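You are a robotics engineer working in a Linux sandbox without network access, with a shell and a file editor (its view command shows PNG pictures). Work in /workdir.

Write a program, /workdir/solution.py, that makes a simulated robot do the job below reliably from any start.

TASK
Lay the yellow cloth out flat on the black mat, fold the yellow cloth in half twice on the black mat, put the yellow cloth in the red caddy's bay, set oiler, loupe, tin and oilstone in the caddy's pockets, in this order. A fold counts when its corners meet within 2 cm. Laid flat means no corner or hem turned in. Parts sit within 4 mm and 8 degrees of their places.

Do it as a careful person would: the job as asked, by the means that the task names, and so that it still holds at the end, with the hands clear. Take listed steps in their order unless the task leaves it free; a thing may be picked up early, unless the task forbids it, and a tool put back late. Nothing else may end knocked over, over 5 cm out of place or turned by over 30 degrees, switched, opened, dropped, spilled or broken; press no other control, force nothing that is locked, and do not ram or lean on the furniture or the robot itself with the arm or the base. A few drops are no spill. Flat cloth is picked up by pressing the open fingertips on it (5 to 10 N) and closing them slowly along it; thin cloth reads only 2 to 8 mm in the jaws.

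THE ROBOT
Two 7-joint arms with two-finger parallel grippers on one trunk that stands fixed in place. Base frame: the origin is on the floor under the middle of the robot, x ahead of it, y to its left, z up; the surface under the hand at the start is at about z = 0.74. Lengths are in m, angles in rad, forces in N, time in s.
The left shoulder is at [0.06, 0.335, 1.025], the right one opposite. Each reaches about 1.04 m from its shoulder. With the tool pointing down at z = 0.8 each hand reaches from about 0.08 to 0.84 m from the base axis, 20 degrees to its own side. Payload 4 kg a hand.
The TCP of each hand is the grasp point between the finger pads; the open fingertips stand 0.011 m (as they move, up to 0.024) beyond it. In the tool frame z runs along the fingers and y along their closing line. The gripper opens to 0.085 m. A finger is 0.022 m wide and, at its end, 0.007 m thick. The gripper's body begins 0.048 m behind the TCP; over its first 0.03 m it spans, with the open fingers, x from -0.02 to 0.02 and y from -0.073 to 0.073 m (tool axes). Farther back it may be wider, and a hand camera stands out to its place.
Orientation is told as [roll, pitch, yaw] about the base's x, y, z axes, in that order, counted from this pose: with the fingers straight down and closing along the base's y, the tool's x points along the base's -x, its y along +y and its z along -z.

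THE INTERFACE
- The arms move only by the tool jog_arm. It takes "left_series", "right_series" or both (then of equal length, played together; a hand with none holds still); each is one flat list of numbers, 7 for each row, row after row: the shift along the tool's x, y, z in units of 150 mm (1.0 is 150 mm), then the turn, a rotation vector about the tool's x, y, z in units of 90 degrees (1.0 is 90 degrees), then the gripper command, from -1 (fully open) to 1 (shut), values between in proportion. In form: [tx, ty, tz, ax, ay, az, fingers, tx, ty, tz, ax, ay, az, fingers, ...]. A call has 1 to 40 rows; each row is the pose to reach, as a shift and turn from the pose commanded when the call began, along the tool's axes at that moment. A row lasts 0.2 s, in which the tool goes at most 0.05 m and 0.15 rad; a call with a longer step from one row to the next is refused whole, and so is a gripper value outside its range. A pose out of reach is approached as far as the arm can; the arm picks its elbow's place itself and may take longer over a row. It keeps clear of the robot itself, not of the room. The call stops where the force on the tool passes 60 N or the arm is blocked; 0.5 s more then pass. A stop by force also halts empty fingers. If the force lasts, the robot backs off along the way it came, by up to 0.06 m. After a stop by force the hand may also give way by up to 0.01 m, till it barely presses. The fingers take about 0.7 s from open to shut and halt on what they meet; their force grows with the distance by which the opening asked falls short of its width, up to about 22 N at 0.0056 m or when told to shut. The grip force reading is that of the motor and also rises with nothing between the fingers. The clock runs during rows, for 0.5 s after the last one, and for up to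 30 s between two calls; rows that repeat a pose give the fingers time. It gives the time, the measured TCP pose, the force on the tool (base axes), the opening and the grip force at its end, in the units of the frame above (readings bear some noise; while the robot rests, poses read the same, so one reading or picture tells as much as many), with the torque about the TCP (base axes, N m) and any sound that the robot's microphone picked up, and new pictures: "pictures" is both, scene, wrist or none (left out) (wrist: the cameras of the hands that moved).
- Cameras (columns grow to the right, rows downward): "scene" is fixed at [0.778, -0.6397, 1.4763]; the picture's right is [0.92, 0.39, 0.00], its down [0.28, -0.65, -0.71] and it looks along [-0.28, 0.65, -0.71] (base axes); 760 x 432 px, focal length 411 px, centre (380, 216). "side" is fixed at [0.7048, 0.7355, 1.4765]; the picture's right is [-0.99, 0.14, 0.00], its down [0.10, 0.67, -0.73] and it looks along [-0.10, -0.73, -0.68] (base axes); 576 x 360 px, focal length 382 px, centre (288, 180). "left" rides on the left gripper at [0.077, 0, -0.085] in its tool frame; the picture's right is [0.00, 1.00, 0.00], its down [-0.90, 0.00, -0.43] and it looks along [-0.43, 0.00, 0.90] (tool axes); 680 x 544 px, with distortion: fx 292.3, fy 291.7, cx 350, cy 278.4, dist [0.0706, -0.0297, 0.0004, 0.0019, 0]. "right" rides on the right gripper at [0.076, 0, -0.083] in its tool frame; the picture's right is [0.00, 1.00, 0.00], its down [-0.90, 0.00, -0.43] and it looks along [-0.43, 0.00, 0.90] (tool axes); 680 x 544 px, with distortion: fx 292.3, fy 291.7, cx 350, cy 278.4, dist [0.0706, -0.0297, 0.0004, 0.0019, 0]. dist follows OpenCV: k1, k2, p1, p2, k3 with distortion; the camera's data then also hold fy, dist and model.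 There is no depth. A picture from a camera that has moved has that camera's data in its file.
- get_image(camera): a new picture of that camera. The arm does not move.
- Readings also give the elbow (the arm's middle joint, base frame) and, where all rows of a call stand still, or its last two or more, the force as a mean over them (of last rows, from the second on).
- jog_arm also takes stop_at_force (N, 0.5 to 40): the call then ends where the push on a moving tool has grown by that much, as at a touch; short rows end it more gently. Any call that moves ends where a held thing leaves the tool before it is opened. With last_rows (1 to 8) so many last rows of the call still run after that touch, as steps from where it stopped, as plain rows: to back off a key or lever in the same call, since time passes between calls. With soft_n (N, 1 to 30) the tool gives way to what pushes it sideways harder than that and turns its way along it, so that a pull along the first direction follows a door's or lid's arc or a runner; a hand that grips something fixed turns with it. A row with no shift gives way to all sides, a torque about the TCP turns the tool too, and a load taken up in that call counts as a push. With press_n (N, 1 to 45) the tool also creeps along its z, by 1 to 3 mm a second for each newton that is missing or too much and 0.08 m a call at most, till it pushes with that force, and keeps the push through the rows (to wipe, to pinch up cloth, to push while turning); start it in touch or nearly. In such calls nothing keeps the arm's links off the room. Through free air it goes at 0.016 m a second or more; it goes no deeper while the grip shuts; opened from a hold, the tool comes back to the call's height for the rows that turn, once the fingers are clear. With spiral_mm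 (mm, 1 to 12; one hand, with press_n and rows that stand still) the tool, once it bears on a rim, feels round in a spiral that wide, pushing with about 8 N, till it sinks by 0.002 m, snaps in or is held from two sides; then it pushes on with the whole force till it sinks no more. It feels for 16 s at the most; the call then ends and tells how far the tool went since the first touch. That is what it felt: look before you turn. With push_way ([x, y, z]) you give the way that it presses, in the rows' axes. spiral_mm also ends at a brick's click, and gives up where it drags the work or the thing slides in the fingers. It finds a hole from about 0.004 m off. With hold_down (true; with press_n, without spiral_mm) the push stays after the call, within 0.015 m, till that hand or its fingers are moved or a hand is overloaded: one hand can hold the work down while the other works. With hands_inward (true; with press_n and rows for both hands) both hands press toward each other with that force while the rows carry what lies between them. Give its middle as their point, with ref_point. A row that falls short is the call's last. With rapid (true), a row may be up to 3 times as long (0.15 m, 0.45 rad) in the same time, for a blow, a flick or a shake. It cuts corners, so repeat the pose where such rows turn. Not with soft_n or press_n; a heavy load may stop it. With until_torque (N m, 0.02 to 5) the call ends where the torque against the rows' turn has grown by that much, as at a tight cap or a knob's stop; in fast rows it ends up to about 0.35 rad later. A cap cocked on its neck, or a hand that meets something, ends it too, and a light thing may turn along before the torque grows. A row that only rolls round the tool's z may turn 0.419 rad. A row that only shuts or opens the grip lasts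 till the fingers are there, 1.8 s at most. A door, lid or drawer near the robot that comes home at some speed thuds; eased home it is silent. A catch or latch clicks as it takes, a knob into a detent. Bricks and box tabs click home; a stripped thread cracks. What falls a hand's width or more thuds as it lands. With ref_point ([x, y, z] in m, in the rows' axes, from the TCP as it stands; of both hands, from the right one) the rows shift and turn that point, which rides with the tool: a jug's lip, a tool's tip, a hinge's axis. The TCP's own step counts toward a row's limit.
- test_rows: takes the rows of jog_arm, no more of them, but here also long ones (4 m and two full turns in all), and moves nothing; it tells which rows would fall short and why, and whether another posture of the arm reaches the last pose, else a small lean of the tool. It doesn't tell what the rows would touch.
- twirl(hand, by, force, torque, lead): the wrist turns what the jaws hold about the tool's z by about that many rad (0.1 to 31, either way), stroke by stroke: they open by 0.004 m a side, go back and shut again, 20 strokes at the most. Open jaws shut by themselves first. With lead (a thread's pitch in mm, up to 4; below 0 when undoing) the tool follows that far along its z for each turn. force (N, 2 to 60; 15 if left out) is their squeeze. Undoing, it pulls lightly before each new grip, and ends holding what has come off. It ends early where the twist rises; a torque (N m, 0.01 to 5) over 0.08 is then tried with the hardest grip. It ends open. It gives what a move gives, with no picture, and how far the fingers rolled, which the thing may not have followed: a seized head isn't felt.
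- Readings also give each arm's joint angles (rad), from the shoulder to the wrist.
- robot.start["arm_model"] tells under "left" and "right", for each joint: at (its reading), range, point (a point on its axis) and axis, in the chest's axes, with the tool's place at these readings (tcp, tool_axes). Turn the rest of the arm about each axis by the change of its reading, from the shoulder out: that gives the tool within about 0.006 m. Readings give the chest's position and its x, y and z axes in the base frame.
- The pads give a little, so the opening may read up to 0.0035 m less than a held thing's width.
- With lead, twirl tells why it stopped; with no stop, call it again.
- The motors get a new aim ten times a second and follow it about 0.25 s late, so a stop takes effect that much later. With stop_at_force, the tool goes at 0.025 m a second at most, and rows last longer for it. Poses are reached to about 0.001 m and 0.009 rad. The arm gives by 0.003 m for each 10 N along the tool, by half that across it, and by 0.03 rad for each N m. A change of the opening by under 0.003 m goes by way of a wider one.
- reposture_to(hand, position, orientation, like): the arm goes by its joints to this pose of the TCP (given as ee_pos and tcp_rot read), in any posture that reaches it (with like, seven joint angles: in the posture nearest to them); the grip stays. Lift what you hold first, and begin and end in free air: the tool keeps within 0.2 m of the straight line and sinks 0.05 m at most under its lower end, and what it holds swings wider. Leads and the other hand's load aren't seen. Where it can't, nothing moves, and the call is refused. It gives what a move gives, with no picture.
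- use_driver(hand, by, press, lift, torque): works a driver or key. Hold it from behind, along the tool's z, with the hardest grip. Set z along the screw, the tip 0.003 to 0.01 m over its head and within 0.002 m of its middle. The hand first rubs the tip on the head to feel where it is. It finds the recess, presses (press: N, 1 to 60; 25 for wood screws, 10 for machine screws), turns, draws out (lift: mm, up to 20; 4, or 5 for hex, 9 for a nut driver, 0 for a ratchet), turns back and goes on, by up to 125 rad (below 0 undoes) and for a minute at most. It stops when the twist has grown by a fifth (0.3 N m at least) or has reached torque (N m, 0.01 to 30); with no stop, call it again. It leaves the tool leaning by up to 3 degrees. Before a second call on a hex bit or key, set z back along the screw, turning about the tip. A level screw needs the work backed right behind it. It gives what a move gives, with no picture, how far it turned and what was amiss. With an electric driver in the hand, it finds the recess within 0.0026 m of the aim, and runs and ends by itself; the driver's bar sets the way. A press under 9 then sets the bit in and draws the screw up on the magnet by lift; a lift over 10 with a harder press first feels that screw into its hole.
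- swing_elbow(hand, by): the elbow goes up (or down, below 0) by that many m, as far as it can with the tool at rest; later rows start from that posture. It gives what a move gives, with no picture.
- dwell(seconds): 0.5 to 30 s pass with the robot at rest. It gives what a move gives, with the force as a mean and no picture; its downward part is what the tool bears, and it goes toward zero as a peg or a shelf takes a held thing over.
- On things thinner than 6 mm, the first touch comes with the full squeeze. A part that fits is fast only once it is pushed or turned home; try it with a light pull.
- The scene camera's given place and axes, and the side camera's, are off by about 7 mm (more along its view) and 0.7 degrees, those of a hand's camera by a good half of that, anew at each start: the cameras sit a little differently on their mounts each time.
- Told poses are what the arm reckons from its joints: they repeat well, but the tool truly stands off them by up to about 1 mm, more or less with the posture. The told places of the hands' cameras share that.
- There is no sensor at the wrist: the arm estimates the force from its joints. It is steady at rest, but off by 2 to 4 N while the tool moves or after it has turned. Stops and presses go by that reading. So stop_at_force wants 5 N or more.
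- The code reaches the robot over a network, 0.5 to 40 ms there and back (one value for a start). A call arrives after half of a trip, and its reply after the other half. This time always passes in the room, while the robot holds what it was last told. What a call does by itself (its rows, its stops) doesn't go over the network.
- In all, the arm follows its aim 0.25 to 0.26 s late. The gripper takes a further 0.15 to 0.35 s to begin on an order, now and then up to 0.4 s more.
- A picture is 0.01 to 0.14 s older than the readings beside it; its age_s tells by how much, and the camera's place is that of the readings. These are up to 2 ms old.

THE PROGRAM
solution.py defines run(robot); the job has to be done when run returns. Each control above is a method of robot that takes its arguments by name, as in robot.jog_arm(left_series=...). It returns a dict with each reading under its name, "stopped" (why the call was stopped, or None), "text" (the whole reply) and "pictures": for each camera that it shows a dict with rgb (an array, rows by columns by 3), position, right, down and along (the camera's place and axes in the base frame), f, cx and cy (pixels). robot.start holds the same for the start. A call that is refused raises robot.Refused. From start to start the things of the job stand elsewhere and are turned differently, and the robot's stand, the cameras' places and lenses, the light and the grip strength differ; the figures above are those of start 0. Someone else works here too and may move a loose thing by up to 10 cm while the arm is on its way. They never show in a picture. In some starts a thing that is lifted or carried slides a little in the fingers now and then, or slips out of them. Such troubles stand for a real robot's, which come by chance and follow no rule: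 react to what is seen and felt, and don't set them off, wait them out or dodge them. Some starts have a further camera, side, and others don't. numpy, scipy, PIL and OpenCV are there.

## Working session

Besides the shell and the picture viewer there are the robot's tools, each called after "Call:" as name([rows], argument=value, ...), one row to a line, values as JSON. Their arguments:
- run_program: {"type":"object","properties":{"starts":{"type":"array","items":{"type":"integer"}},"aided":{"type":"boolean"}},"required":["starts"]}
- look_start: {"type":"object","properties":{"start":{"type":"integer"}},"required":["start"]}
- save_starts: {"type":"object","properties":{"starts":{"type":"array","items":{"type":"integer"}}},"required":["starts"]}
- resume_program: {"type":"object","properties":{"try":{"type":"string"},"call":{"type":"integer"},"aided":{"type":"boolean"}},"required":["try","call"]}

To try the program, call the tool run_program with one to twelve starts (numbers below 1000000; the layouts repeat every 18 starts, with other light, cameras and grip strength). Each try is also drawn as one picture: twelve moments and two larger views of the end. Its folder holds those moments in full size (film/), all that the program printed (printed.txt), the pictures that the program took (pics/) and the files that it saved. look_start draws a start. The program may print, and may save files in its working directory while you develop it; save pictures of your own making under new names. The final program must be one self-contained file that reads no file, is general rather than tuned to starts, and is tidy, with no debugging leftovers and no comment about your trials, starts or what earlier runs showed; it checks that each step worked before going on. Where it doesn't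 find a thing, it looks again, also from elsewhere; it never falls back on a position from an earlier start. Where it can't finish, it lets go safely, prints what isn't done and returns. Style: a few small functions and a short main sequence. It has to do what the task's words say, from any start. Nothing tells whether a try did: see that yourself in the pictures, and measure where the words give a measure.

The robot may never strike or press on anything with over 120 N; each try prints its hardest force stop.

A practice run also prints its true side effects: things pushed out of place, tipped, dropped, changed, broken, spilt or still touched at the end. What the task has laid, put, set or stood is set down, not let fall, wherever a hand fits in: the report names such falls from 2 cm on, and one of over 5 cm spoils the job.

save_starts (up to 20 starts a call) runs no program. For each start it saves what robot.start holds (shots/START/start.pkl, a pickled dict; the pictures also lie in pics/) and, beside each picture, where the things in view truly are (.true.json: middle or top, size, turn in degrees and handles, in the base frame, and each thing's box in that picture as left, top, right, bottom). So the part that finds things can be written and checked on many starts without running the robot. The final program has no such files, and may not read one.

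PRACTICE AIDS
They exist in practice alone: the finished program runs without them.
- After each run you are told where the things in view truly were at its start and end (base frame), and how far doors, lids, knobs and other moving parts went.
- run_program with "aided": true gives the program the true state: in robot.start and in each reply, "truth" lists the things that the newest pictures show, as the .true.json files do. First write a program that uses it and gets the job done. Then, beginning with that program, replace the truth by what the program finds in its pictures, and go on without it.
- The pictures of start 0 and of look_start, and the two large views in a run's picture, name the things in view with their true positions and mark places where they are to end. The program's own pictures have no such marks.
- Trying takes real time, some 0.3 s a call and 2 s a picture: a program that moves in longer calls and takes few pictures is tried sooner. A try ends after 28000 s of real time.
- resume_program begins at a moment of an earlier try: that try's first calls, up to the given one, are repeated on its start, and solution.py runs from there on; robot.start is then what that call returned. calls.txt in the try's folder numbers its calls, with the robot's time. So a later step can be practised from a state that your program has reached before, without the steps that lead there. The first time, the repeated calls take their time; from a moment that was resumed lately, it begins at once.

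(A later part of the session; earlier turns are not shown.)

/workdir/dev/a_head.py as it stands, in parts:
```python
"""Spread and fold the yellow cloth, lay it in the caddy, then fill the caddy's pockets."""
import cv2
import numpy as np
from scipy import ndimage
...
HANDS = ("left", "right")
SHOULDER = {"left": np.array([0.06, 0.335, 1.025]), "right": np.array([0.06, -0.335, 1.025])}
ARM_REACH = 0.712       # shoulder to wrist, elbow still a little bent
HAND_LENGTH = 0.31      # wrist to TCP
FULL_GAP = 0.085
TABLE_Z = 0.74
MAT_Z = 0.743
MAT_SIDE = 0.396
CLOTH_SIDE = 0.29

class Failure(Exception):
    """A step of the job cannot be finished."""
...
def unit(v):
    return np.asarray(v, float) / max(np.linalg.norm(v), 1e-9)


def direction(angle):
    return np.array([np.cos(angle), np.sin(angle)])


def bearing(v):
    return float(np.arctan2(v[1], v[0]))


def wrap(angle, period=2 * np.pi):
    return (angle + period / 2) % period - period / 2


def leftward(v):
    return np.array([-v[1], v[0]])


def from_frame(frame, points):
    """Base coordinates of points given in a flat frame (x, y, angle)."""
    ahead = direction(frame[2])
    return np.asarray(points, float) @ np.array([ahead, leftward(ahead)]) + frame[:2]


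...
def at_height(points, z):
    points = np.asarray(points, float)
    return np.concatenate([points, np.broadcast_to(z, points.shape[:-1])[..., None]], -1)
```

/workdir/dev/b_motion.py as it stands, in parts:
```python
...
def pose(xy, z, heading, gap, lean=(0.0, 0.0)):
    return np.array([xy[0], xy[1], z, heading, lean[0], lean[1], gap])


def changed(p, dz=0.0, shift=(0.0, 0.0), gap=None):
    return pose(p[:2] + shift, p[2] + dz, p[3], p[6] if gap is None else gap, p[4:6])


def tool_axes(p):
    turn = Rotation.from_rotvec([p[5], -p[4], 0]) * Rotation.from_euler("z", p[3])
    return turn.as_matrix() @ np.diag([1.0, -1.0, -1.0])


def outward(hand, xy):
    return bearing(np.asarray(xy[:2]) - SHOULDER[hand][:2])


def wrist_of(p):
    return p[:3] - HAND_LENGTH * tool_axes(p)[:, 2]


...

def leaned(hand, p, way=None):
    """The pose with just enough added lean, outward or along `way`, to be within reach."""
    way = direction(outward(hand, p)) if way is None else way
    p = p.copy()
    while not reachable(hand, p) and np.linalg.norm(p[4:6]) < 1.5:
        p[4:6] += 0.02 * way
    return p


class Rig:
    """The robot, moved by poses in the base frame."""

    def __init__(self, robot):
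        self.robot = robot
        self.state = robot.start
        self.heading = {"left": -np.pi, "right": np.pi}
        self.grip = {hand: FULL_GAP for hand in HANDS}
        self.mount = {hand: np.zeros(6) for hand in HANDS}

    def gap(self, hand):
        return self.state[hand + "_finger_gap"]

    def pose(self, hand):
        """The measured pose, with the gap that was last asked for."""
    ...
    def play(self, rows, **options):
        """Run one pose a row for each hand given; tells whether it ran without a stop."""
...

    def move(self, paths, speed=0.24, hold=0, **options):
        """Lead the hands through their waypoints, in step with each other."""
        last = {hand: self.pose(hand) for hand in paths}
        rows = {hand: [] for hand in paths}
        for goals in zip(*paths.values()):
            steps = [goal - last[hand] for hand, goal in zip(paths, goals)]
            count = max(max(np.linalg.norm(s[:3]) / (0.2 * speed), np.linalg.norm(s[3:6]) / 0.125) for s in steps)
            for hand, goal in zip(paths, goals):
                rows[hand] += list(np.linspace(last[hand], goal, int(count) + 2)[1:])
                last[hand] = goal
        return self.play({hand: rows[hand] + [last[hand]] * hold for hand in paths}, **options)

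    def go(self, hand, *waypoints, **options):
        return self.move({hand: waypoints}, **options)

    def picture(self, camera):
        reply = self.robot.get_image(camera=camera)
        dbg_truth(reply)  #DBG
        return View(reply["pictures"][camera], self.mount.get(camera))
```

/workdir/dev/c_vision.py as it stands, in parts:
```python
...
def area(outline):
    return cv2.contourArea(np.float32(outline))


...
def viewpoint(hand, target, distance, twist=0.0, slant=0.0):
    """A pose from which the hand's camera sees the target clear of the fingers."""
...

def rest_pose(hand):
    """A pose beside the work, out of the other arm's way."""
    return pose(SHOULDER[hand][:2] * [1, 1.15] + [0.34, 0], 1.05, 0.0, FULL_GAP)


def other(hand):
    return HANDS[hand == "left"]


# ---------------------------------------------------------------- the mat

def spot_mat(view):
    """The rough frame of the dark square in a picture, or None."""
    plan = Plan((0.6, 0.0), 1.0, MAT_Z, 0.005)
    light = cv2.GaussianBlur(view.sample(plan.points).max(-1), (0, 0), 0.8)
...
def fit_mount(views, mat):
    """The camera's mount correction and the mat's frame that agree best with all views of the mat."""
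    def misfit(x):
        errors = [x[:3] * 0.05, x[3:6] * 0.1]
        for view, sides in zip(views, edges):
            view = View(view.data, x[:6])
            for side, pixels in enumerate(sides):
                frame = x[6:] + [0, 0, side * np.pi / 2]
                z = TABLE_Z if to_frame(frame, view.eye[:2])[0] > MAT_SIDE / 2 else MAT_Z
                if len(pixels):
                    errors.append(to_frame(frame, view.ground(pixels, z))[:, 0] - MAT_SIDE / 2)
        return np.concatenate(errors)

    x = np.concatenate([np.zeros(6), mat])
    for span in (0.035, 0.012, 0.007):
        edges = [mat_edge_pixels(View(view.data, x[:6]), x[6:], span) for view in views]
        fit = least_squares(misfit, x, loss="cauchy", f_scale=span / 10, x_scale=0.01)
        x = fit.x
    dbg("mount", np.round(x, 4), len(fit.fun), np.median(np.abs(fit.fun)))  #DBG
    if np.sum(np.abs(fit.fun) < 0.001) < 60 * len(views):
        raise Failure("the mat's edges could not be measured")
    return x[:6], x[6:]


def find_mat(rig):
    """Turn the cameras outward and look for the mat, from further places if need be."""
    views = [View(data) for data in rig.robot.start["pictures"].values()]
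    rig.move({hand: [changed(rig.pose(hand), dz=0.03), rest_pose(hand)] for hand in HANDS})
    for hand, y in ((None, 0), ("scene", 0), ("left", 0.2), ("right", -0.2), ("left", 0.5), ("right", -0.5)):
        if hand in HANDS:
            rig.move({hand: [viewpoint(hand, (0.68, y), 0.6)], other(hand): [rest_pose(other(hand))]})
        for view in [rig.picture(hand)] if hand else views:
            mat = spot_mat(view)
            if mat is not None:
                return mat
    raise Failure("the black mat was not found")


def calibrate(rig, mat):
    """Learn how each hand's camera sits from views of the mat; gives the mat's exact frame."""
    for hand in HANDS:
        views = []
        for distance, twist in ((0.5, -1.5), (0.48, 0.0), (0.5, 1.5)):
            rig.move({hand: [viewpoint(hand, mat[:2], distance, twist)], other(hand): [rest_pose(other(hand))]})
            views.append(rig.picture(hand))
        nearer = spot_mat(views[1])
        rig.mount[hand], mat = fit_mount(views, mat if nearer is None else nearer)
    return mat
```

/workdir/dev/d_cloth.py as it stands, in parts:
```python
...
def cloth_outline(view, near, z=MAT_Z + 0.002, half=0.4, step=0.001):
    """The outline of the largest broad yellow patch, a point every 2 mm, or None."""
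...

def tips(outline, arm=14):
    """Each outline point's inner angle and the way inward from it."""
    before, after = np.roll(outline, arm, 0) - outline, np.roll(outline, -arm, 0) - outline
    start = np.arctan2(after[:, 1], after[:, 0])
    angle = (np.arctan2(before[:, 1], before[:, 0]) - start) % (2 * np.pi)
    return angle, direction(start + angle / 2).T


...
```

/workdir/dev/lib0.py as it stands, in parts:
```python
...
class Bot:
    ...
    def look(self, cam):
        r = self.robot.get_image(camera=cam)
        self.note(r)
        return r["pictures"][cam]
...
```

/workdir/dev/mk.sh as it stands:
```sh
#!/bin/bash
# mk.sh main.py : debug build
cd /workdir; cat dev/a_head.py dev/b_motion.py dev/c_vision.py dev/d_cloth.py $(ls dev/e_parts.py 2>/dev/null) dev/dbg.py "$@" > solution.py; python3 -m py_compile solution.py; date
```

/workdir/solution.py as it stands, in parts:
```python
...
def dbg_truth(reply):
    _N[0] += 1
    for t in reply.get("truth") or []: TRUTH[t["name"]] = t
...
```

View /workdir/pics/m.png

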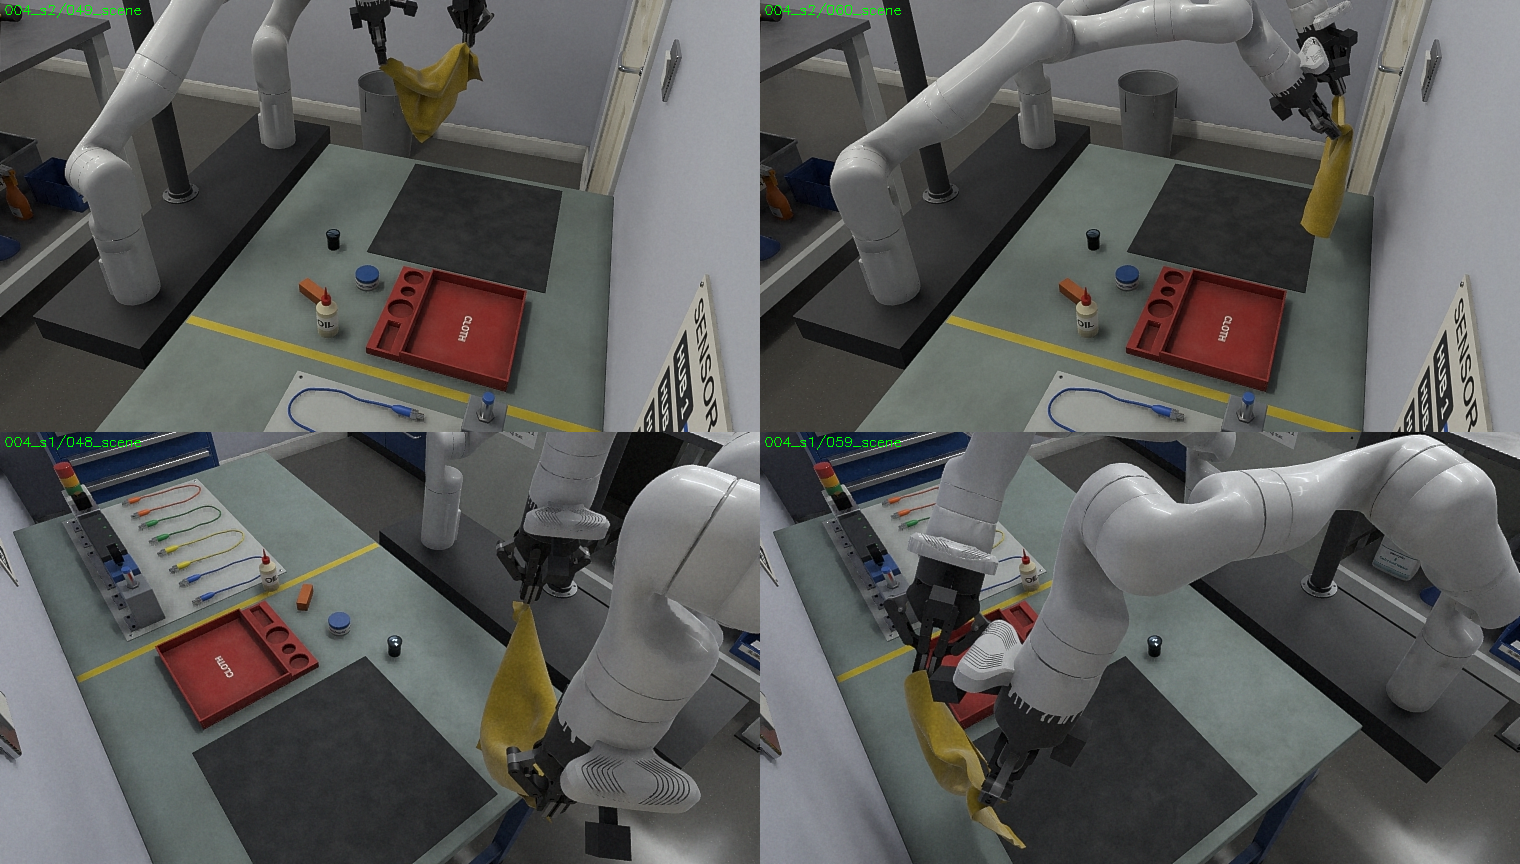

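```bash
cd /workdir; python3 - <<'E'
import re
s=open('dev/a_head.py').read()
s=s.replace("CLOTH_SIDE = 0.29","CLOTH_SIDE = 0.28").replace("""ARM_REACH = 0.712 ""","""UPPER_ARM, FOREARM = 0.421, 0.314
ARM_REACH = 0.716 """).replace("FULL_GAP = 0.085\n","""FINGERTIP = 0.025       # TCP to the tips of the shut fingers
FULL_GAP = 0.085
MAX_LEAN = 0.72         # more would bring the hand's body down on the table
""")
s=s.replace("import cv2\n","import itertools\n\nimport cv2\n")
open('dev/a_head.py','w').write(s)

s=open('dev/b_motion.py').read()
a=s.index("def wrist_of"); b=s.index("def leaned")
s=s[:a]+'''def arm_joints(hand, p):
    """Where the elbow and the wrist are, with the elbow held up."""
    wrist = p[:3] - HAND_LENGTH * tool_axes(p)[:, 2]
    span = np.linalg.norm(wrist - SHOULDER[hand])
    along = unit(wrist - SHOULDER[hand])
    ahead = min((UPPER_ARM ** 2 - FOREARM ** 2 + span ** 2) / (2 * span), UPPER_ARM)
    up = unit([0, 0, 1] - along[2] * along)
    return SHOULDER[hand] + ahead * along + np.sqrt(UPPER_ARM ** 2 - ahead ** 2) * up, wrist


def reachable(hand, p):
    elbow, wrist = arm_joints(hand, p)
    return np.linalg.norm(wrist - SHOULDER[hand]) <= ARM_REACH and unit(wrist - elbow) @ tool_axes(p)[:, 2] > -0.25


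def body(hand, p):
    """Balls [x, y, z, radius] that cover the fingers, the hand with its cameras and the forearm."""
    finger, knuckle = p[6] / 2 + 0.004, 0.038 + p[6] / 8
    balls = [(0.055, 0, -0.165, 0.045), (0, 0, -0.11, 0.045), (0, 0, -0.17, 0.048), (0, 0, -0.24, 0.05)]
    for side in (-1, 1):
        balls += [(0, side * finger, 0.01, 0.013), (0, side * (finger + 0.008), -0.025, 0.02),
                  (0, side * knuckle, -0.065, 0.028), (side * 0.072, 0, -0.095, 0.03)]
    balls = np.array(balls)
    balls[:, :3] = balls[:, :3] @ tool_axes(p).T + p[:3]
    return np.vstack([balls, at_height(np.linspace(*arm_joints(hand, p), 6), 0.055)])


def clearance(balls, others):
    apart = np.linalg.norm(balls[:, None, :3] - others[:, :3], axis=2)
    return np.min(apart - balls[:, 3:] - others[:, 3], initial=1.0)


def arms_apart(poses):
    return clearance(*(body(hand, poses[hand]) for hand in HANDS))


'''+s[b:]
s=s.replace('''        self.heading = {"left": -np.pi, "right": np.pi}
''','''        self.heading = {hand: side * np.pi * np.sign(robot.start[hand + "_joint angles"][6])
                        for hand, side in zip(HANDS, (-1, 1))}
''')
a=s.index("    def move("); b=s.index("    def go(")
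s=s[:a]+'''    def rows_through(self, paths, speed=0.24):
        last = {hand: self.pose(hand) for hand in paths}
        rows = {hand: [] for hand in paths}
        for goals in zip(*paths.values()):
            steps = [goal - last[hand] for hand, goal in zip(paths, goals)]
            count = max(max(np.linalg.norm(s[:3]) / (0.2 * speed), np.linalg.norm(s[3:6]) / 0.125) for s in steps)
            for hand, goal in zip(paths, goals):
                rows[hand] += list(np.linspace(last[hand], goal, int(count) + 2)[1:])
                last[hand] = goal
        return rows

    def arms_meet(self, rows):
        now = {hand: self.pose(hand) for hand in HANDS}
        least = min(arms_apart({**now, **dict(zip(rows, row))}) for row in zip(*rows.values()))
        return least < min(0.0, arms_apart(now) - 0.005)

    def move(self, paths, speed=0.24, hold=0, **options):
        """Lead the hands through their waypoints, in step with each other."""
        rows = self.rows_through(paths, speed)
        if self.arms_meet(rows):
            raise Failure("the arms would have met")
        return self.play({hand: poses + poses[-1:] * hold for hand, poses in rows.items()}, **options)

    def travel(self, goals):
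        """Take empty hands to poses in free air; where their ways cross, one draws back first."""
        paths = {hand: [goal] for hand, goal in goals.items()}
        for hand in sorted(HANDS, key=lambda hand: hand in goals):
            if self.arms_meet(self.rows_through(paths)):
                self.go(hand, rest_pose(hand))
        self.move(paths)
        for hand, goal in goals.items():
            if np.linalg.norm(self.pose(hand)[:3] - goal[:3]) > 0.015:
                self.unwind(hand)
                self.go(hand, goal)

    def unwind(self, hand):
        """Bring an arm that is caught at a joint's limit back to its plain posture."""
        dbg("UNWIND", hand, self.state[hand + "_joint angles"])  #DBG
        try:
            self.state = self.robot.reposture_to(
                hand=hand, position=[float(v) for v in rest_pose(hand)[:3]], orientation=[0.0, 0.0, np.pi],
                like=[0.0, 0.2, 0.0, 1.7, 0.0, 1.25, 0.0])
            dbg_truth(self.state)  #DBG
            self.heading[hand] = 0.0
        except self.robot.Refused:
            self.go(hand, rest_pose(hand))

'''+s[b:]
s=s.replace('''class Rig:''','''def rest_pose(hand):
    """A pose beside the work, out of the other arm's way."""
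    return pose(SHOULDER[hand][:2] * [1, 1.1] + [0.4, 0], 1.05, 0.0, FULL_GAP)


def other(hand):
    return HANDS[hand == "left"]


def nearest_hand(xy):
    return min(HANDS, key=lambda hand: np.linalg.norm(xy[:2] - SHOULDER[hand][:2]))


class Rig:''')
open('dev/b_motion.py','w').write(s)

s=open('dev/c_vision.py').read()
a=s.index("def rest_pose"); b=s.index("# ---------------------------------------------------------------- the mat")
s=s[:a]+'''def look(rig, hand, target, distance, twist=0.0):
    """A picture of the target from this hand, the other hand standing back."""
    rig.travel({hand: viewpoint(hand, target[:2], distance, twist), other(hand): aside(other(hand), target)})
    return rig.picture(hand)


def aside(hand, target):
    """A waiting pose between the target and the hand's rest, clear of the other hand and of its view."""
    side = 1 if hand == "left" else -1
    place = np.array([0.45, side * max(side * target[1] + 0.36, 0.05)])
    return pose(place, 1.0, outward(hand, place), FULL_GAP)


'''+s[b:]
s=s.replace("errors = [x[:3] * 0.05, x[3:6] * 0.1]","errors = [x[:3] * 0.05, x[3:6] * 0.08]").replace("return np.concatenate(errors)\n","return np.concatenate(errors) * 1000\n").replace('f_scale=span / 10','f_scale=span * 120').replace("np.abs(fit.fun) < 0.001","np.abs(fit.fun) < 1")
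s=s.replace('np.round(x, 4), len(fit.fun), np.median(np.abs(fit.fun)))','np.round(x, 4).tolist(), len(fit.fun), np.median(np.abs(fit.fun)).round(2))')
s=s.replace('''        if hand in HANDS:
            rig.move({hand: [viewpoint(hand, (0.68, y), 0.6)], other(hand): [rest_pose(other(hand))]})
        for view in [rig.picture(hand)] if hand else views:
''','''        if hand:
            views = [look(rig, hand, (0.68, y), 0.6) if hand in HANDS else rig.picture(hand)]
        for view in views:
''')
a=s.index("        views = []\n        for distance"); b=s.index("        nearer = spot_mat")
s=s[:a]+'''        turn = np.sign(rig.pose(hand)[3] - outward(hand, mat))
        views = [look(rig, hand, mat, distance, twist * turn) for distance, twist in ((0.46, 1.5), (0.55, 0), (0.46, -1.5))]
'''+s[b:]
s=s.replace("    rig.move({hand: [changed(rig.pose(hand), dz=0.03), rest_pose(hand)] for hand in HANDS})\n","""    rig.move({hand: [rig.pose(hand) * [1, 1, 1, 0.6, 1, 1, 1]] for hand in HANDS})
    rig.travel({hand: rest_pose(hand) for hand in HANDS})
""")
open('dev/c_vision.py','w').write(s)

s=open('dev/d_cloth.py').read()
s=s[:s.index("def tips(")]+'''class Tip:
    """A point of the cloth's outline, with the outline's inner angle there and the way inward."""

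    def __init__(self, outline, index, arm=14):
        self.index, self.point = index, outline[index]
        start = bearing(outline[(index + arm) % len(outline)] - self.point)
        self.angle = (bearing(outline[index - arm] - self.point) - start) % (2 * np.pi)
        self.inward = direction(start + self.angle / 2)
        self.spot = self.point + INSET * self.inward


def tips_of(outline, widest=2.5):
    tips = [Tip(outline, index) for index in range(len(outline))]
    least = ndimage.minimum_filter1d([tip.angle for tip in tips], 21, mode="wrap")
    return [tip for tip, angle in zip(tips, least) if tip.angle == angle < widest]


def hem_doubt(outline, first, second):
    """How little the outline from one tip on to the next looks like a whole hem from corner to corner."""
    run = np.roll(outline, -first.index, 0)[:(second.index - first.index) % len(outline)]
    chord = second.point - first.point
    bulge = np.abs((run - first.point) @ leftward(unit(chord))).max()
    excess = np.linalg.norm(chord) - (CLOTH_SIDE - 0.004)
    blunt = sum(max(tip.angle - 1.65, 0) ** 2 for tip in (first, second))
    return (excess / (0.009 if excess > 0 else 0.02)) ** 2 + (bulge / 0.014) ** 2 + blunt / 0.3 ** 2


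def look_at_cloth(rig, mat, tag=""):
    view = look(rig, nearest_hand(mat), mat, 0.48)
    outline = cloth_outline(view, mat)
    LAST[:] = [tag, view, mat, outline]  #DBG
    return outline


# ---------------------------------------------------------------- handling the cloth

INSET = 0.022
PINCH_GAP = 0.035
LAST = []


def on_tips(hand, xy, z, heading, gap, way=None):
    """The pose, leaning as reach requires, with the fingertips at xy and their lowest edge at z."""
    way = direction(outward(hand, xy)) if way is None else way
    for lean in np.arange(0, 1.5, 0.02):
        p = pose(xy, z, heading, gap, lean * way)
        axes = tool_axes(p)
        p[:3] -= FINGERTIP * axes[:, 2]
        p[2] += np.abs(axes[2, :2]) @ [0.011, 0.007 + gap / 2]
        if reachable(hand, p):
            break
    return p


def tips_at(p):
    return p[:3] + FINGERTIP * tool_axes(p)[:, 2]


def pinch_pose(hand, xy, z, heading, turn=0.0, gap=PINCH_GAP):
    """A pose to pinch with both fingertips level, as near the heading as reach allows, free to turn on."""
    out = outward(hand, xy)
    for twist in wrap(heading - out, np.pi) * np.linspace(1, 0, 11):
        way = direction(out + twist)
        lean = np.linalg.norm(on_tips(hand, xy, z, out + twist, gap, way)[4:6])
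        if lean < 0.55:
            break
    heading = out + wrap(twist + turn / 2, np.pi) - turn / 2
    return on_tips(hand, xy + way * min(0.04 * lean, 0.008), z, heading, gap, way)


def feasible(stations, obstacles):
    """Whether the hands can take each of these sets of poses, clear of each other and of the things about."""
    for poses in stations:
        for hand, p in poses.items():
            too_flat = p[2] < MAT_Z + 0.06 and np.linalg.norm(p[4:6]) > MAX_LEAN
            if too_flat or not reachable(hand, p) or clearance(body(hand, p), obstacles) < 0.003:
                return False
        if len(poses) == 2 and arms_apart(poses) < 0.008:
            return False
    return True


def carry(rig, stations, **options):
    return rig.move({hand: [poses[hand] for poses in stations] for hand in stations[0]}, **options)


def holding(rig, hands):
    return [hand for hand in hands if rig.gap(hand) > 0.0005]


def pinch(rig, poses, force=7):
    """Press the open fingertips on the cloth, shut them along it and lift a little; gives the hands that hold it."""
    above = {hand: leaned(hand, changed(p, dz=0.13)) for hand, p in poses.items()}
    rig.travel({**{other(hand): aside(other(hand), p) for hand, p in poses.items()}, **above})
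    carry(rig, [{hand: changed(p, dz=dz) for hand, p in poses.items()} for dz in (0.03, 0.012, 0.004)])
    rows = {hand: [changed(rig.pose(hand), dz=0.002 * (1 - k), gap=p[6] * k) for k in (1, 1, 1, 0.75, 0.5, 0.25, 0, 0, 0)] for hand, p in poses.items()}
    rig.play(rows, press_n=force)
    carry(rig, [{hand: changed(p, dz=0.025, gap=0) for hand, p in poses.items()}], speed=0.04, pictures="wrist")
    return holding(rig, poses)


def let_go(rig, hands, gap=PINCH_GAP):
    rig.move({hand: [changed(rig.pose(hand), gap=gap)] for hand in hands})
    rig.move({hand: [leaned(hand, changed(rig.pose(hand), dz=0.12))] for hand in hands})


def diagonal(mat):
    """The way across the mat from the corner near the farther hand to the far corner of the nearer one."""
    return direction(mat[2] + (np.pi / 4 if nearest_hand(mat) == "left" else -np.pi / 4))


def trail(rig, mat, hand):
    """Lift the cloth clear with one hand and lay it out behind that hand across the mat."""
    here = rig.pose(hand)
    ends = (-0.25, 0.19) if hand == nearest_hand(mat) else (0.05, -0.2)
    start, end = (mat[:2] + reach * diagonal(mat) for reach in ends)
    heading = outward(hand, end)
    path = [on_tips(hand, tips_at(here), MAT_Z + height, here[3], 0) for height in (0.25, 0.5)]
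    path += [on_tips(hand, xy, MAT_Z + height, heading, 0) for xy, height in
             ((start, 0.5), (start, 0.38), ((start + end) / 2, 0.18), (end, 0.004))]
    rig.go(hand, *path, speed=0.22)
    let_go(rig, [hand])
    return [end]


def stretched(middle, angle, span, height, twists):
    """Both hands with the fingertips `span` apart on a level line; `twists` are their headings from that line."""
    return {hand: on_tips(hand, middle + side * span / 2 * direction(angle), MAT_Z + height, angle + twists[hand], 0)
            for hand, side in zip(HANDS, (1, -1))}


def drape_stations(poses, end, way, run):
    """The way up from these poses until the cloth hangs free, and the way down that draws it out along `way`."""
    left, right = (tips_at(poses[hand])[:2] for hand in HANDS)
    middle, angle, span = (left + right) / 2, bearing(left - right), np.linalg.norm(left - right) - SLACK
    twists = {hand: poses[hand][3] - angle for hand in HANDS}
    turn = wrap(bearing(leftward(way)) % np.pi - angle)
    start = end - run * way
    up = [stretched(middle + part * (start - middle), angle + part * turn, span, height, twists)
          for part, height in ((0, 0.05), (0.1, 0.2), (0.5, 0.31), (1, 0.3))]
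    down = [stretched(start + part * run * way, angle + turn, span, height, twists)
            for part, height in ((0, 0.265), (0.5, 0.14), (0.9, 0.03), (1, 0.002))]
    return up, down

SLACK = 0.004

def plan_drape(mat, outline, tips, is_hem, obstacles):
    """Pinch poses at two tips and the lay that is to follow, or None if the hands cannot do it."""
    plans = []
    for left, right in (tips, tips[::-1]):
        line = left.spot - right.spot
        if is_hem:
            body_beyond = (outline.mean(0) - right.spot) @ leftward(line) < 0
            way = direction(mat[2]) * (-1 if body_beyond else 1)
            end = from_frame(mat, [-0.15 if body_beyond else 0.12, -0.025 * np.sign(diagonal(mat)[1])])
            run = 0.33 if body_beyond else 0.305
        else:
            way = leftward(diagonal(mat)) * -np.sign(diagonal(mat)[1])
            end, run = mat[:2] + 0.015 * way, 0.27
        turn = wrap(bearing(leftward(way)) % np.pi - bearing(line))
        poses = {hand: pinch_pose(hand, tip.spot, MAT_Z, bearing(tip.inward), turn) for hand, tip in zip(HANDS, (left, right))}
        if abs(turn) < 2.2 and feasible([poses] + sum(drape_stations(poses, end, way, run), []), obstacles):
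            plans.append((max(np.linalg.norm(p[4:6]) for p in poses.values()) + 0.1 * abs(turn), poses, (end, way, run)))
    return min(plans, key=lambda plan: plan[0])[1:] if plans else None


def pull_taut(rig, most):
    line = unit(rig.pose("left")[:2] - rig.pose("right")[:2])
    before = np.linalg.norm(rig.pose("left")[:2] - rig.pose("right")[:2])  #DBG
    carry(rig, [{hand: changed(rig.pose(hand), shift=side * most / 2 * line) for hand, side in zip(HANDS, (1, -1))}],
          speed=0.01, stop_at_force=5)
    dbg("TAUT", most, before, np.linalg.norm(rig.pose("left")[:2] - rig.pose("right")[:2]), rig.state["stopped"])  #DBG


def drape(rig, mat, poses, lay, give):
    """Take the cloth by two tips, let it hang stretched between them and lay it down again."""
    hands = pinch(rig, poses)
    if len(hands) == 2:
        pull_taut(rig, give)
        hands = holding(rig, HANDS)
    if len(hands) == 2:
        up, down = drape_stations({hand: rig.pose(hand) for hand in HANDS}, *lay)
        carry(rig, up, hold=2, pictures="scene")
        carry(rig, down, speed=0.18)
    ends = [tips_at(rig.pose(hand))[:2] for hand in hands]
    let_go(rig, HANDS)
    return ends if len(hands) == 2 else []


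def pairs_to_try(outline, held):
    """Pairs of tips to lift the cloth by, best first: likely hems, then tips that lie far apart."""
    open_part = area(outline) / CLOTH_SIDE ** 2
    ranked = []
    for first, second in itertools.permutations(tips_of(outline), 2):
        length = np.linalg.norm(first.point - second.point)
        again = sum(any(np.linalg.norm(tip.spot - xy) < 0.045 for xy in held) for tip in (first, second)) == 2
        doubt = hem_doubt(outline, first, second) + (20 if again and open_part < 0.65 else 0) + (5 if len(held) == 1 else 0)
        if doubt < 9:
            ranked.append((doubt, True, (first, second)))
        if first.index < second.index and length > 0.19:
            ranked.append((20 - 30 * length + 20 * again + max(first.angle, 1.6) + max(second.angle, 1.6), False, (first, second)))
    return sorted(ranked, key=lambda entry: entry[0])


def spread_once(rig, mat, outline, held, obstacles):
    for cost, is_hem, tips in pairs_to_try(outline, held)[:8]:
        plan = plan_drape(mat, outline, tips, is_hem, obstacles)
        dbg("PAIR", round(cost, 2), is_hem, [(np.round(t.point, 3).tolist(), round(t.angle, 2)) for t in tips], plan is not None)  #DBG
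        if plan:
            dbg_cloth(f"{'hem' if is_hem else 'far'} {cost:.1f}", *LAST[1:], [t.spot for t in tips])  #DBG
            length = np.linalg.norm(tips[0].point - tips[1].point)
            return drape(rig, mat, *plan, give=min((0.3 if is_hem else 0.4) - length, 0.08))
    hand = nearest_hand(mat)
    tip = max(tips_of(outline, np.pi), key=lambda tip: np.linalg.norm(tip.point - np.mean(held or outline, axis=0)))
    dbg_cloth("one", *LAST[1:], [tip.spot])  #DBG
    if pinch(rig, {hand: pinch_pose(hand, tip.spot, MAT_Z, bearing(tip.inward))}):
        return trail(rig, mat, hand)
    let_go(rig, [hand])
    return []

'''
open('dev/d_cloth.py','w').write(s)
E
cat > dev/e4.py <<'E'
def true_obstacles():
    out = []
    for n, r in (("black loupe", .024), ("small oiler", .024), ("marking blue tin", .03), ("orange oilstone", .04)):
        if n in TRUTH:
            c = TRUTH[n]["centre"]
            out += [[c[0], c[1], z, r] for z in ((0.76, 0.8, 0.84) if "oiler" in n else (c[2],))]
    return np.array(out)
def run(robot):
    rig = Rig(robot); dbg_truth(robot.start); _N[0] = 0
    mat = calibrate(rig, find_mat(rig))
    dbg("mat", mat, TRUTH["black mat"])
    look(rig, "right", mat[:2] + [-0.05, -0.36], 0.5)
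    heap = np.array(TRUTH["yellow cloth"]["centre"][:2])
    hand = nearest_hand(mat)
    for k in range(3):
        view = look(rig, hand, heap, 0.45)
        o = cloth_outline(view, heap, TABLE_Z + 0.003)
        obstacles = true_obstacles()
        for tip in sorted(tips_of(o, np.pi), key=lambda t: t.angle)[k:]:
            poses = {hand: pinch_pose(hand, tip.spot, TABLE_Z, bearing(tip.inward))}
            if feasible([poses], obstacles + [0, 0, 0, 0.01]): break
        dbg_cloth("heap", view, np.r_[heap, 0], o, [tip.spot])
        if pinch(rig, poses): break
        let_go(rig, [hand])
    held = trail(rig, mat, hand)
    for k in range(5):
        o = look_at_cloth(rig, mat)
        held = spread_once(rig, mat, o, held, true_obstacles())
    o = look_at_cloth(rig, mat); dbg_cloth(*LAST)
E
dev/mk.sh dev/e4.py; cat > dev/fake.py <<'E'
# kinematic stand-in for the robot, to catch slips in the code before a real try
import pickle,glob,json,numpy as np
from scipy.spatial.transform import Rotation as R_
class Fake:
    class Refused(Exception): pass
    def __init__(s,n):
        s.start=pickle.load(open(f'/workdir/shots/{n}/start.pkl','rb'))
        s.start['truth']=[t for f in glob.glob(f'/workdir/shots/{n}/pics/*.true.json') for t in json.load(open(f))['things']]
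        s.st=dict(s.start)
    def jog_arm(s,**k):
        s.st=dict(s.st); D=np.diag([-1.,1,-1])
        for h in ('left','right'):
            if h+'_series' in k:
                rows=np.array(k[h+'_series']).reshape(-1,7); assert len(rows)<=40
                pr=np.vstack([np.zeros(7),rows])
                assert np.linalg.norm(np.diff(pr[:,:3],axis=0),axis=1).max()*.15<=.05,'step'
                Rs=R_.from_rotvec(pr[:,3:6]*np.pi/2); assert (Rs[:-1].inv()*Rs[1:]).magnitude().max()<=.15,'turn'
                A=R_.from_euler('xyz',s.st[h+'_tcp_rot']).as_matrix()@D
                s.st[h+'_ee_pos']=list(s.st[h+'_ee_pos']+A@rows[-1,:3]*.15)
                s.st[h+'_tcp_rot']=list(R_.from_matrix(A@Rs[-1].as_matrix()@D).as_euler('xyz'))
                s.st[h+'_finger_gap']=max((1-rows[-1,6])/2*.085,.002)
        s.st['time']+=.2*len(rows)+.5
        return s.st
E
cd /tmp; python3 - <<'E'
import pickle,time,os
exec(open('/workdir/solution.py').read()); exec(open('/workdir/dev/fake.py').read())
dbg=lambda *a: print(*a) if a[0]=='PAIR' else None
dbg_cloth=lambda *a: None
for s in (1,6):
  for k in (3,4,5):
    d=pickle.load(open(f'/workdir/runs/004_start{s}/d0{k}.pkl','rb'))
    rig=Rig(Fake(s)); dbg_truth(rig.state)
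    rig.travel({h:rest_pose(h) for h in HANDS})
    rig.travel({'left':viewpoint('left',d['mat'][:2],.48),'right':aside('right',d['mat'])})
    t=time.time(); print(s,k,spread_once(rig,d['mat'],d['outline'],[],true_obstacles()),time.time()-t)
E
```

```text
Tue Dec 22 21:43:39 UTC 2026
PAIR 6.43 True [([0.703, 0.008], 2.08), ([0.818, 0.235], 1.49)] True
1 3 [array([0.78994964, 0.20693039]), array([ 0.78926141, -0.06502641])] 0.15243101119995117
PAIR 2.99 True [([0.532, 0.221], 1.73), ([0.561, -0.029], 1.3)] True
1 4 [array([0.51993235, 0.20044158]), array([ 0.51928042, -0.05717104])] 0.12703275680541992
PAIR 2.57 True [([0.8, 0.178], 1.58), ([0.513, 0.215], 1.37)] True
1 5 [array([0.78994609, 0.20552746]), array([ 0.78926496, -0.06362348])] 0.1353740692138672
PAIR 8.42 True [([0.859, 0.355], 2.05), ([0.602, 0.293], 1.89)] TrueTraceback (most recent call last):
  File "<stdin>", line 11, in <module>
  File "<string>", line 653, in spread_once
  File "<string>", line 620, in drape
  File "<string>", line 611, in pull_taut
  File "<string>", line 525, in carry
  File "<string>", line 209, in move
Failure: the arms would have met
```

```bash
cd /workdir; python3 - <<'E'
s=open('dev/d_cloth.py').read()
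s=s.replace("(5 if len(held) == 1 else 0)","(8 if len(held) == 1 else 0)")
a=s.index("    carry(rig, [{hand: changed(rig.pose(hand), shift=side * most"); b=s.index('    dbg("TAUT"')
s=s[:a]+'''    for part in (0.5, 0.3, 0.1):
        poses = {hand: changed(rig.pose(hand), shift=side * most * part * line) for hand, side in zip(HANDS, (1, -1))}
        poses = {hand: leaned(hand, p) for hand, p in poses.items()}
        if feasible([poses], obstacles):
            carry(rig, [poses], speed=0.01, stop_at_force=5)
            break
'''+s[b:]
s=s.replace("def pull_taut(rig, most):","def pull_taut(rig, most, obstacles):").replace("pull_taut(rig, give)","pull_taut(rig, give, obstacles)").replace("def drape(rig, mat, poses, lay, give):","def drape(rig, poses, lay, give, obstacles):").replace("drape(rig, mat, *plan, give=min((0.3 if is_hem else 0.4) - length, 0.08))","drape(rig, *plan, min((0.3 if is_hem else 0.4) - length, 0.08), obstacles)")
open('dev/d_cloth.py','w').write(s)
E
dev/mk.sh dev/e4.py
```

```text
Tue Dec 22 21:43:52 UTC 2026
```

Call:
run_program(starts=[0,3,4,6,8,9,12,13], aided=true)

```text
start 0: the program ran to its end; ended at 216 s after 83 calls; force stops 0; side effects: none; picture: runs/005_start0/film.png
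truly, at the start (base frame, m): yellow cloth middle [0.372, -0.053, 0.759], its own corners [[0.306, -0.125, 0.741], [0.327, -0.022, 0.741], [0.391, 0.084, 0.741], [0.299, -0.117, 0.743]], 28% lying open; black mat top [0.72, 0.195, 0.743], turned -90.0 degrees; red caddy's bay top [0.782, -0.16, 0.744], turned -90.0 degrees; black loupe middle [0.501, -0.154, 0.76], turned -86.0 degrees; small oiler middle [0.541, -0.287, 0.799], turned -167.0 degrees; marking blue tin middle [0.41, -0.278, 0.756], turned -1.0 degrees; orange oilstone middle [0.432, -0.073, 0.752], turned -144.0 degrees; blue lead middle [0.612, -0.425, 0.746]; blue plug middle [0.732, -0.383, 0.751], turned -90.0 degrees; red caddy middle [0.75, -0.16, 0.755], turned -90.0 degrees; blue plug middle [0.732, -0.467, 0.751], turned -90.0 degrees; yellow lead middle [0.612, -0.575, 0.746]; yellow plug middle [0.732, -0.533, 0.751], turned -90.0 degrees
truly, at the end (base frame, m): yellow cloth middle [0.716, 0.154, 0.746], its own corners [[0.593, -0.001, 0.744], [0.848, 0.034, 0.757], [0.851, 0.302, 0.752], [0.585, 0.296, 0.744]], 91% lying open; black mat top [0.72, 0.195, 0.743], turned -90.0 degrees; red caddy's bay top [0.782, -0.16, 0.744], turned -90.0 degrees; black loupe middle [0.501, -0.154, 0.76], turned -86.0 degrees; small oiler middle [0.541, -0.287, 0.799], turned -167.0 degrees; marking blue tin middle [0.41, -0.278, 0.756], turned -1.0 degrees; orange oilstone middle [0.432, -0.073, 0.752], turned -144.0 degrees; red caddy middle [0.75, -0.16, 0.755], turned -90.0 degrees; blue lead middle [0.612, -0.425, 0.746]; blue plug middle [0.732, -0.383, 0.751], turned -90.0 degrees
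truly, parts that move: door lever turns from 0 (shut) to 40 (open) degrees: -0 at the start, -0 to -0 on the way, -0 at the end

start 3: the program ran to its end; ended at 225 s after 81 calls; force stops 0; side effects: none; picture: runs/005_start3/film.png
truly, at the start (base frame, m): yellow cloth middle [0.337, -0.179, 0.756], its own corners [[0.263, -0.23, 0.741], [0.301, -0.14, 0.741], [0.37, -0.068, 0.761], [0.303, -0.265, 0.741]], 25% lying open; black mat top [0.72, 0.095, 0.743], turned -90.0 degrees; red caddy's bay top [0.782, -0.26, 0.744], turned -90.0 degrees; black loupe middle [0.528, -0.195, 0.76], turned -29.0 degrees; small oiler middle [0.474, -0.399, 0.799], turned 82.0 degrees; marking blue tin middle [0.449, -0.262, 0.756], turned -29.0 degrees; orange oilstone middle [0.459, -0.115, 0.752], turned -27.0 degrees; red caddy middle [0.75, -0.26, 0.755], turned -90.0 degrees
truly, at the end (base frame, m): yellow cloth middle [0.724, 0.066, 0.748], its own corners [[0.856, -0.053, 0.744], [0.636, -0.06, 0.744], [0.595, 0.18, 0.744], [0.853, 0.201, 0.744]], 83% lying open; black mat top [0.72, 0.095, 0.743], turned -90.0 degrees; red caddy's bay top [0.782, -0.26, 0.744], turned -90.0 degrees; black loupe middle [0.528, -0.195, 0.76], turned -29.0 degrees; small oiler middle [0.474, -0.399, 0.799], turned 82.0 degrees; marking blue tin middle [0.449, -0.262, 0.756], turned -29.0 degrees; orange oilstone middle [0.459, -0.115, 0.752], turned -27.0 degrees; red caddy middle [0.75, -0.26, 0.755], turned -90.0 degrees; blue lead middle [0.612, -0.525, 0.746]; blue plug middle [0.732, -0.483, 0.751], turned -90.0 degrees
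truly, parts that move: door lever turns from 0 (shut) to 40 (open) degrees: -0 at the start, -0 to -0 on the way, -0 at the end

start 4: the program ran to its end; ended at 219 s after 83 calls; force stops 0; side effects: none; picture: runs/005_start4/film.png
truly, at the start (base frame, m): yellow cloth middle [0.44, -0.102, 0.763], its own corners [[0.375, -0.172, 0.746], [0.403, -0.075, 0.741], [0.476, -0.055, 0.747], [0.424, -0.202, 0.749]], 20% lying open; black mat top [0.72, 0.195, 0.743], turned -90.0 degrees; red caddy's bay top [0.782, -0.16, 0.744], turned -90.0 degrees; black loupe middle [0.497, -0.034, 0.76], turned -74.0 degrees; small oiler middle [0.387, -0.301, 0.799], turned -36.0 degrees; marking blue tin middle [0.549, -0.114, 0.756], turned 63.0 degrees; orange oilstone middle [0.384, -0.004, 0.752], turned -59.0 degrees; red caddy middle [0.75, -0.16, 0.755], turned -90.0 degrees; blue lead middle [0.612, -0.425, 0.746]; blue plug middle [0.732, -0.383, 0.751], turned -90.0 degrees
truly, at the end (base frame, m): yellow cloth middle [0.694, 0.234, 0.746], its own corners [[0.885, 0.3, 0.744], [0.633, 0.332, 0.744], [0.593, 0.048, 0.752], [0.612, 0.316, 0.744]], 51% lying open; black mat top [0.72, 0.195, 0.743], turned -90.0 degrees; red caddy's bay top [0.782, -0.16, 0.744], turned -90.0 degrees; black loupe middle [0.497, -0.034, 0.76], turned -74.0 degrees; small oiler middle [0.387, -0.301, 0.799], turned -36.0 degrees; marking blue tin middle [0.549, -0.114, 0.756], turned 63.0 degrees; orange oilstone middle [0.384, -0.004, 0.752], turned -59.0 degrees; red caddy middle [0.75, -0.16, 0.755], turned -90.0 degrees; blue lead middle [0.612, -0.425, 0.746]; blue plug middle [0.732, -0.383, 0.751], turned -90.0 degrees

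start 6: the program ran to its end; ended at 203 s after 73 calls; force stops 0; side effects: none; picture: runs/005_start6/film.png
truly, at the start (base frame, m): yellow cloth middle [0.417, -0.085, 0.758], its own corners [[0.355, -0.151, 0.741], [0.395, -0.045, 0.741], [0.444, -0.044, 0.78], [0.365, -0.158, 0.743]], 23% lying open; black mat top [0.72, 0.245, 0.743], turned -90.0 degrees; red caddy's bay top [0.782, -0.11, 0.744], turned -90.0 degrees; black loupe middle [0.451, 0.103, 0.76], turned -88.0 degrees; small oiler middle [0.48, -0.075, 0.799], turned 11.0 degrees; marking blue tin middle [0.571, -0.212, 0.756], turned -98.0 degrees; orange oilstone middle [0.567, -0.019, 0.752], turned -36.0 degrees; blue lead middle [0.612, -0.375, 0.746]; red caddy middle [0.75, -0.11, 0.755], turned -90.0 degrees; blue plug middle [0.732, -0.333, 0.751], turned -90.0 degrees; yellow lead middle [0.612, -0.525, 0.746]; yellow plug middle [0.732, -0.483, 0.751], turned -90.0 degrees
truly, at the end (base frame, m): yellow cloth middle [0.689, 0.216, 0.747], its own corners [[0.543, 0.095, 0.754], [0.541, 0.343, 0.744], [0.831, 0.348, 0.747], [0.82, 0.13, 0.744]], 86% lying open; black mat top [0.72, 0.245, 0.743], turned -90.0 degrees; red caddy's bay top [0.782, -0.11, 0.744], turned -90.0 degrees; black loupe middle [0.451, 0.103, 0.76], turned -88.0 degrees; small oiler middle [0.485, -0.075, 0.799], turned 11.0 degrees; marking blue tin middle [0.571, -0.212, 0.756], turned -98.0 degrees; orange oilstone middle [0.567, -0.019, 0.752], turned -36.0 degrees; red caddy middle [0.75, -0.11, 0.755], turned -90.0 degrees; blue lead middle [0.612, -0.375, 0.746]; blue plug middle [0.732, -0.333, 0.751], turned -90.0 degrees
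truly, parts that move: door lever turns from 0 (shut) to 40 (open) degrees: -0 at the start, -0 to -0 on the way, -0 at the end

start 8: the program ran to its end; ended at 192 s after 79 calls; force stops 0; side effects: none; picture: runs/005_start8/film.png
truly, at the start (base frame, m): yellow cloth middle [0.43, -0.202, 0.757], its own corners [[0.357, -0.255, 0.74], [0.36, -0.185, 0.741], [0.487, -0.177, 0.741], [0.448, -0.279, 0.756]], 28% lying open; black mat top [0.67, 0.045, 0.743], turned -90.0 degrees; red caddy's bay top [0.732, -0.31, 0.744], turned -90.0 degrees; black loupe middle [0.504, -0.301, 0.76], turned -127.0 degrees; small oiler middle [0.506, -0.379, 0.799], turned 106.0 degrees; marking blue tin middle [0.339, -0.17, 0.757], turned -19.0 degrees; orange oilstone middle [0.347, -0.284, 0.753], turned 60.0 degrees; red caddy middle [0.7, -0.31, 0.755], turned -90.0 degrees; blue lead middle [0.562, -0.575, 0.746]
truly, at the end (base frame, m): yellow cloth middle [0.672, 0.013, 0.746], its own corners [[0.808, 0.159, 0.748], [0.538, 0.158, 0.744], [0.545, -0.14, 0.748], [0.802, -0.129, 0.752]], 96% lying open; black mat top [0.67, 0.045, 0.743], turned -90.0 degrees; red caddy's bay top [0.732, -0.31, 0.744], turned -90.0 degrees; black loupe middle [0.504, -0.301, 0.76], turned -127.0 degrees; small oiler middle [0.506, -0.379, 0.799], turned 106.0 degrees; marking blue tin middle [0.341, -0.166, 0.756], turned -7.0 degrees; orange oilstone middle [0.347, -0.284, 0.752], turned 60.0 degrees; red caddy middle [0.7, -0.31, 0.755], turned -90.0 degrees; blue lead middle [0.562, -0.575, 0.746]; blue plug middle [0.682, -0.533, 0.751], turned -90.0 degrees
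truly, parts that move: door lever turns from 0 (shut) to 40 (open) degrees: -0 at the start, -0 to -0 on the way, -0 at the end

start 9: the program ran to its end; ended at 180 s after 75 calls; force stops 0; side effects: none; picture: runs/005_start9/film.png
truly, at the start (base frame, m): yellow cloth middle [0.379, -0.13, 0.755], its own corners [[0.304, -0.185, 0.741], [0.339, -0.092, 0.741], [0.421, -0.088, 0.771], [0.358, -0.227, 0.743]], 24% lying open; black mat top [0.72, 0.095, 0.743], turned -90.0 degrees; red caddy's bay top [0.782, -0.26, 0.744], turned -90.0 degrees; black loupe middle [0.479, 0.055, 0.76], turned -4.0 degrees; small oiler middle [0.398, -0.283, 0.799], turned 116.0 degrees; marking blue tin middle [0.54, -0.157, 0.756], turned 31.0 degrees; orange oilstone middle [0.525, -0.259, 0.752], turned 44.0 degrees; blue lead middle [0.612, -0.525, 0.746]; blue plug middle [0.732, -0.483, 0.751], turned -90.0 degrees; red caddy middle [0.75, -0.26, 0.755], turned -90.0 degrees; blue plug middle [0.732, -0.567, 0.751], turned -90.0 degrees; yellow plug middle [0.732, -0.633, 0.751], turned -90.0 degrees; yellow lead middle [0.612, -0.675, 0.746]; yellow plug middle [0.732, -0.717, 0.751], turned -90.0 degrees
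truly, at the end (base frame, m): yellow cloth middle [0.73, 0.136, 0.748], its own corners [[0.759, 0.145, 0.745], [0.628, -0.036, 0.744], [0.581, 0.229, 0.745], [0.799, 0.246, 0.75]], 71% lying open; black mat top [0.72, 0.095, 0.743], turned -90.0 degrees; red caddy's bay top [0.782, -0.26, 0.744], turned -90.0 degrees; black loupe middle [0.479, 0.055, 0.76], turned -4.0 degrees; small oiler middle [0.398, -0.283, 0.799], turned 116.0 degrees; marking blue tin middle [0.54, -0.157, 0.756], turned 31.0 degrees; orange oilstone middle [0.525, -0.259, 0.752], turned 44.0 degrees; red caddy middle [0.75, -0.26, 0.755], turned -90.0 degrees; blue lead middle [0.612, -0.525, 0.746]; blue plug middle [0.732, -0.483, 0.751], turned -90.0 degrees
truly, parts that move: door lever turns from 0 (shut) to 40 (open) degrees: -0 at the start, -0 to -0 on the way, -0 at the end

start 12: the program ran to its end; ended at 208 s after 82 calls; force stops 0; side effects: none; picture: runs/005_start12/film.png
truly, at the start (base frame, m): yellow cloth middle [0.379, -0.676, 0.765], its own corners [[0.319, -0.703, 0.741], [0.355, -0.625, 0.741], [0.404, -0.618, 0.784], [0.318, -0.728, 0.743]], 22% lying open; black mat top [0.67, -0.355, 0.743], turned -90.0 degrees; red caddy's bay top [0.732, -0.71, 0.744], turned -90.0 degrees; black loupe middle [0.391, -0.594, 0.76], turned -40.0 degrees; small oiler middle [0.386, -0.829, 0.799], turned 84.0 degrees; marking blue tin middle [0.505, -0.611, 0.756], turned 117.0 degrees; orange oilstone middle [0.421, -0.702, 0.752], turned -179.0 degrees; red caddy middle [0.7, -0.71, 0.755], turned -90.0 degrees
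truly, at the end (base frame, m): yellow cloth middle [0.7, -0.206, 0.752], its own corners [[0.739, -0.234, 0.744], [0.776, -0.174, 0.752], [0.522, -0.211, 0.744], [0.703, -0.199, 0.744]], 35% lying open; black mat top [0.67, -0.355, 0.743], turned -90.0 degrees; red caddy's bay top [0.732, -0.71, 0.744], turned -90.0 degrees; black loupe middle [0.391, -0.594, 0.76], turned -40.0 degrees; small oiler middle [0.386, -0.829, 0.799], turned 84.0 degrees; marking blue tin middle [0.505, -0.611, 0.756], turned 117.0 degrees; orange oilstone middle [0.421, -0.702, 0.752], turned -179.0 degrees
truly, parts that move: door lever turns from 0 (shut) to 40 (open) degrees: -0 at the start, -0 to -0 on the way, -0 at the end

start 13: the program ran to its end; ended at 185 s after 79 calls; force stops 0; side effects: none; picture: runs/005_start13/film.png
truly, at the start (base frame, m): yellow cloth middle [0.314, -0.14, 0.76], its own corners [[0.217, -0.176, 0.741], [0.268, -0.093, 0.741], [0.365, -0.067, 0.741], [0.307, -0.218, 0.762]], 23% lying open; black mat top [0.67, 0.145, 0.743], turned -90.0 degrees; red caddy's bay top [0.732, -0.21, 0.744], turned -90.0 degrees; black loupe middle [0.513, -0.33, 0.76], turned -19.0 degrees; small oiler middle [0.484, -0.193, 0.799], turned 30.0 degrees; marking blue tin middle [0.355, -0.02, 0.756], turned -70.0 degrees; orange oilstone middle [0.417, -0.31, 0.752], turned -154.0 degrees; red caddy middle [0.7, -0.21, 0.755], turned -90.0 degrees; blue lead middle [0.562, -0.475, 0.746]; blue plug middle [0.682, -0.433, 0.751], turned -90.0 degrees; blue plug middle [0.682, -0.517, 0.751], turned -90.0 degrees; yellow plug middle [0.682, -0.583, 0.751], turned -90.0 degrees; yellow lead middle [0.562, -0.625, 0.746]
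truly, at the end (base frame, m): yellow cloth middle [0.66, 0.112, 0.747], its own corners [[0.808, 0.245, 0.759], [0.766, -0.009, 0.744], [0.515, -0.028, 0.749], [0.522, 0.249, 0.744]], 90% lying open; black mat top [0.67, 0.145, 0.743], turned -90.0 degrees; red caddy's bay top [0.732, -0.21, 0.744], turned -90.0 degrees; black loupe middle [0.513, -0.33, 0.76], turned -19.0 degrees; small oiler middle [0.484, -0.193, 0.799], turned 30.0 degrees; marking blue tin middle [0.355, -0.02, 0.756], turned -70.0 degrees; orange oilstone middle [0.417, -0.31, 0.752], turned -154.0 degrees; red caddy middle [0.7, -0.21, 0.755], turned -90.0 degrees; blue lead middle [0.562, -0.475, 0.746]; blue plug middle [0.682, -0.433, 0.751], turned -90.0 degrees
truly, parts that move: door lever turns from 0 (shut) to 40 (open) degrees: -0 at the start, -0 to -0 on the way, -0 at the end
```

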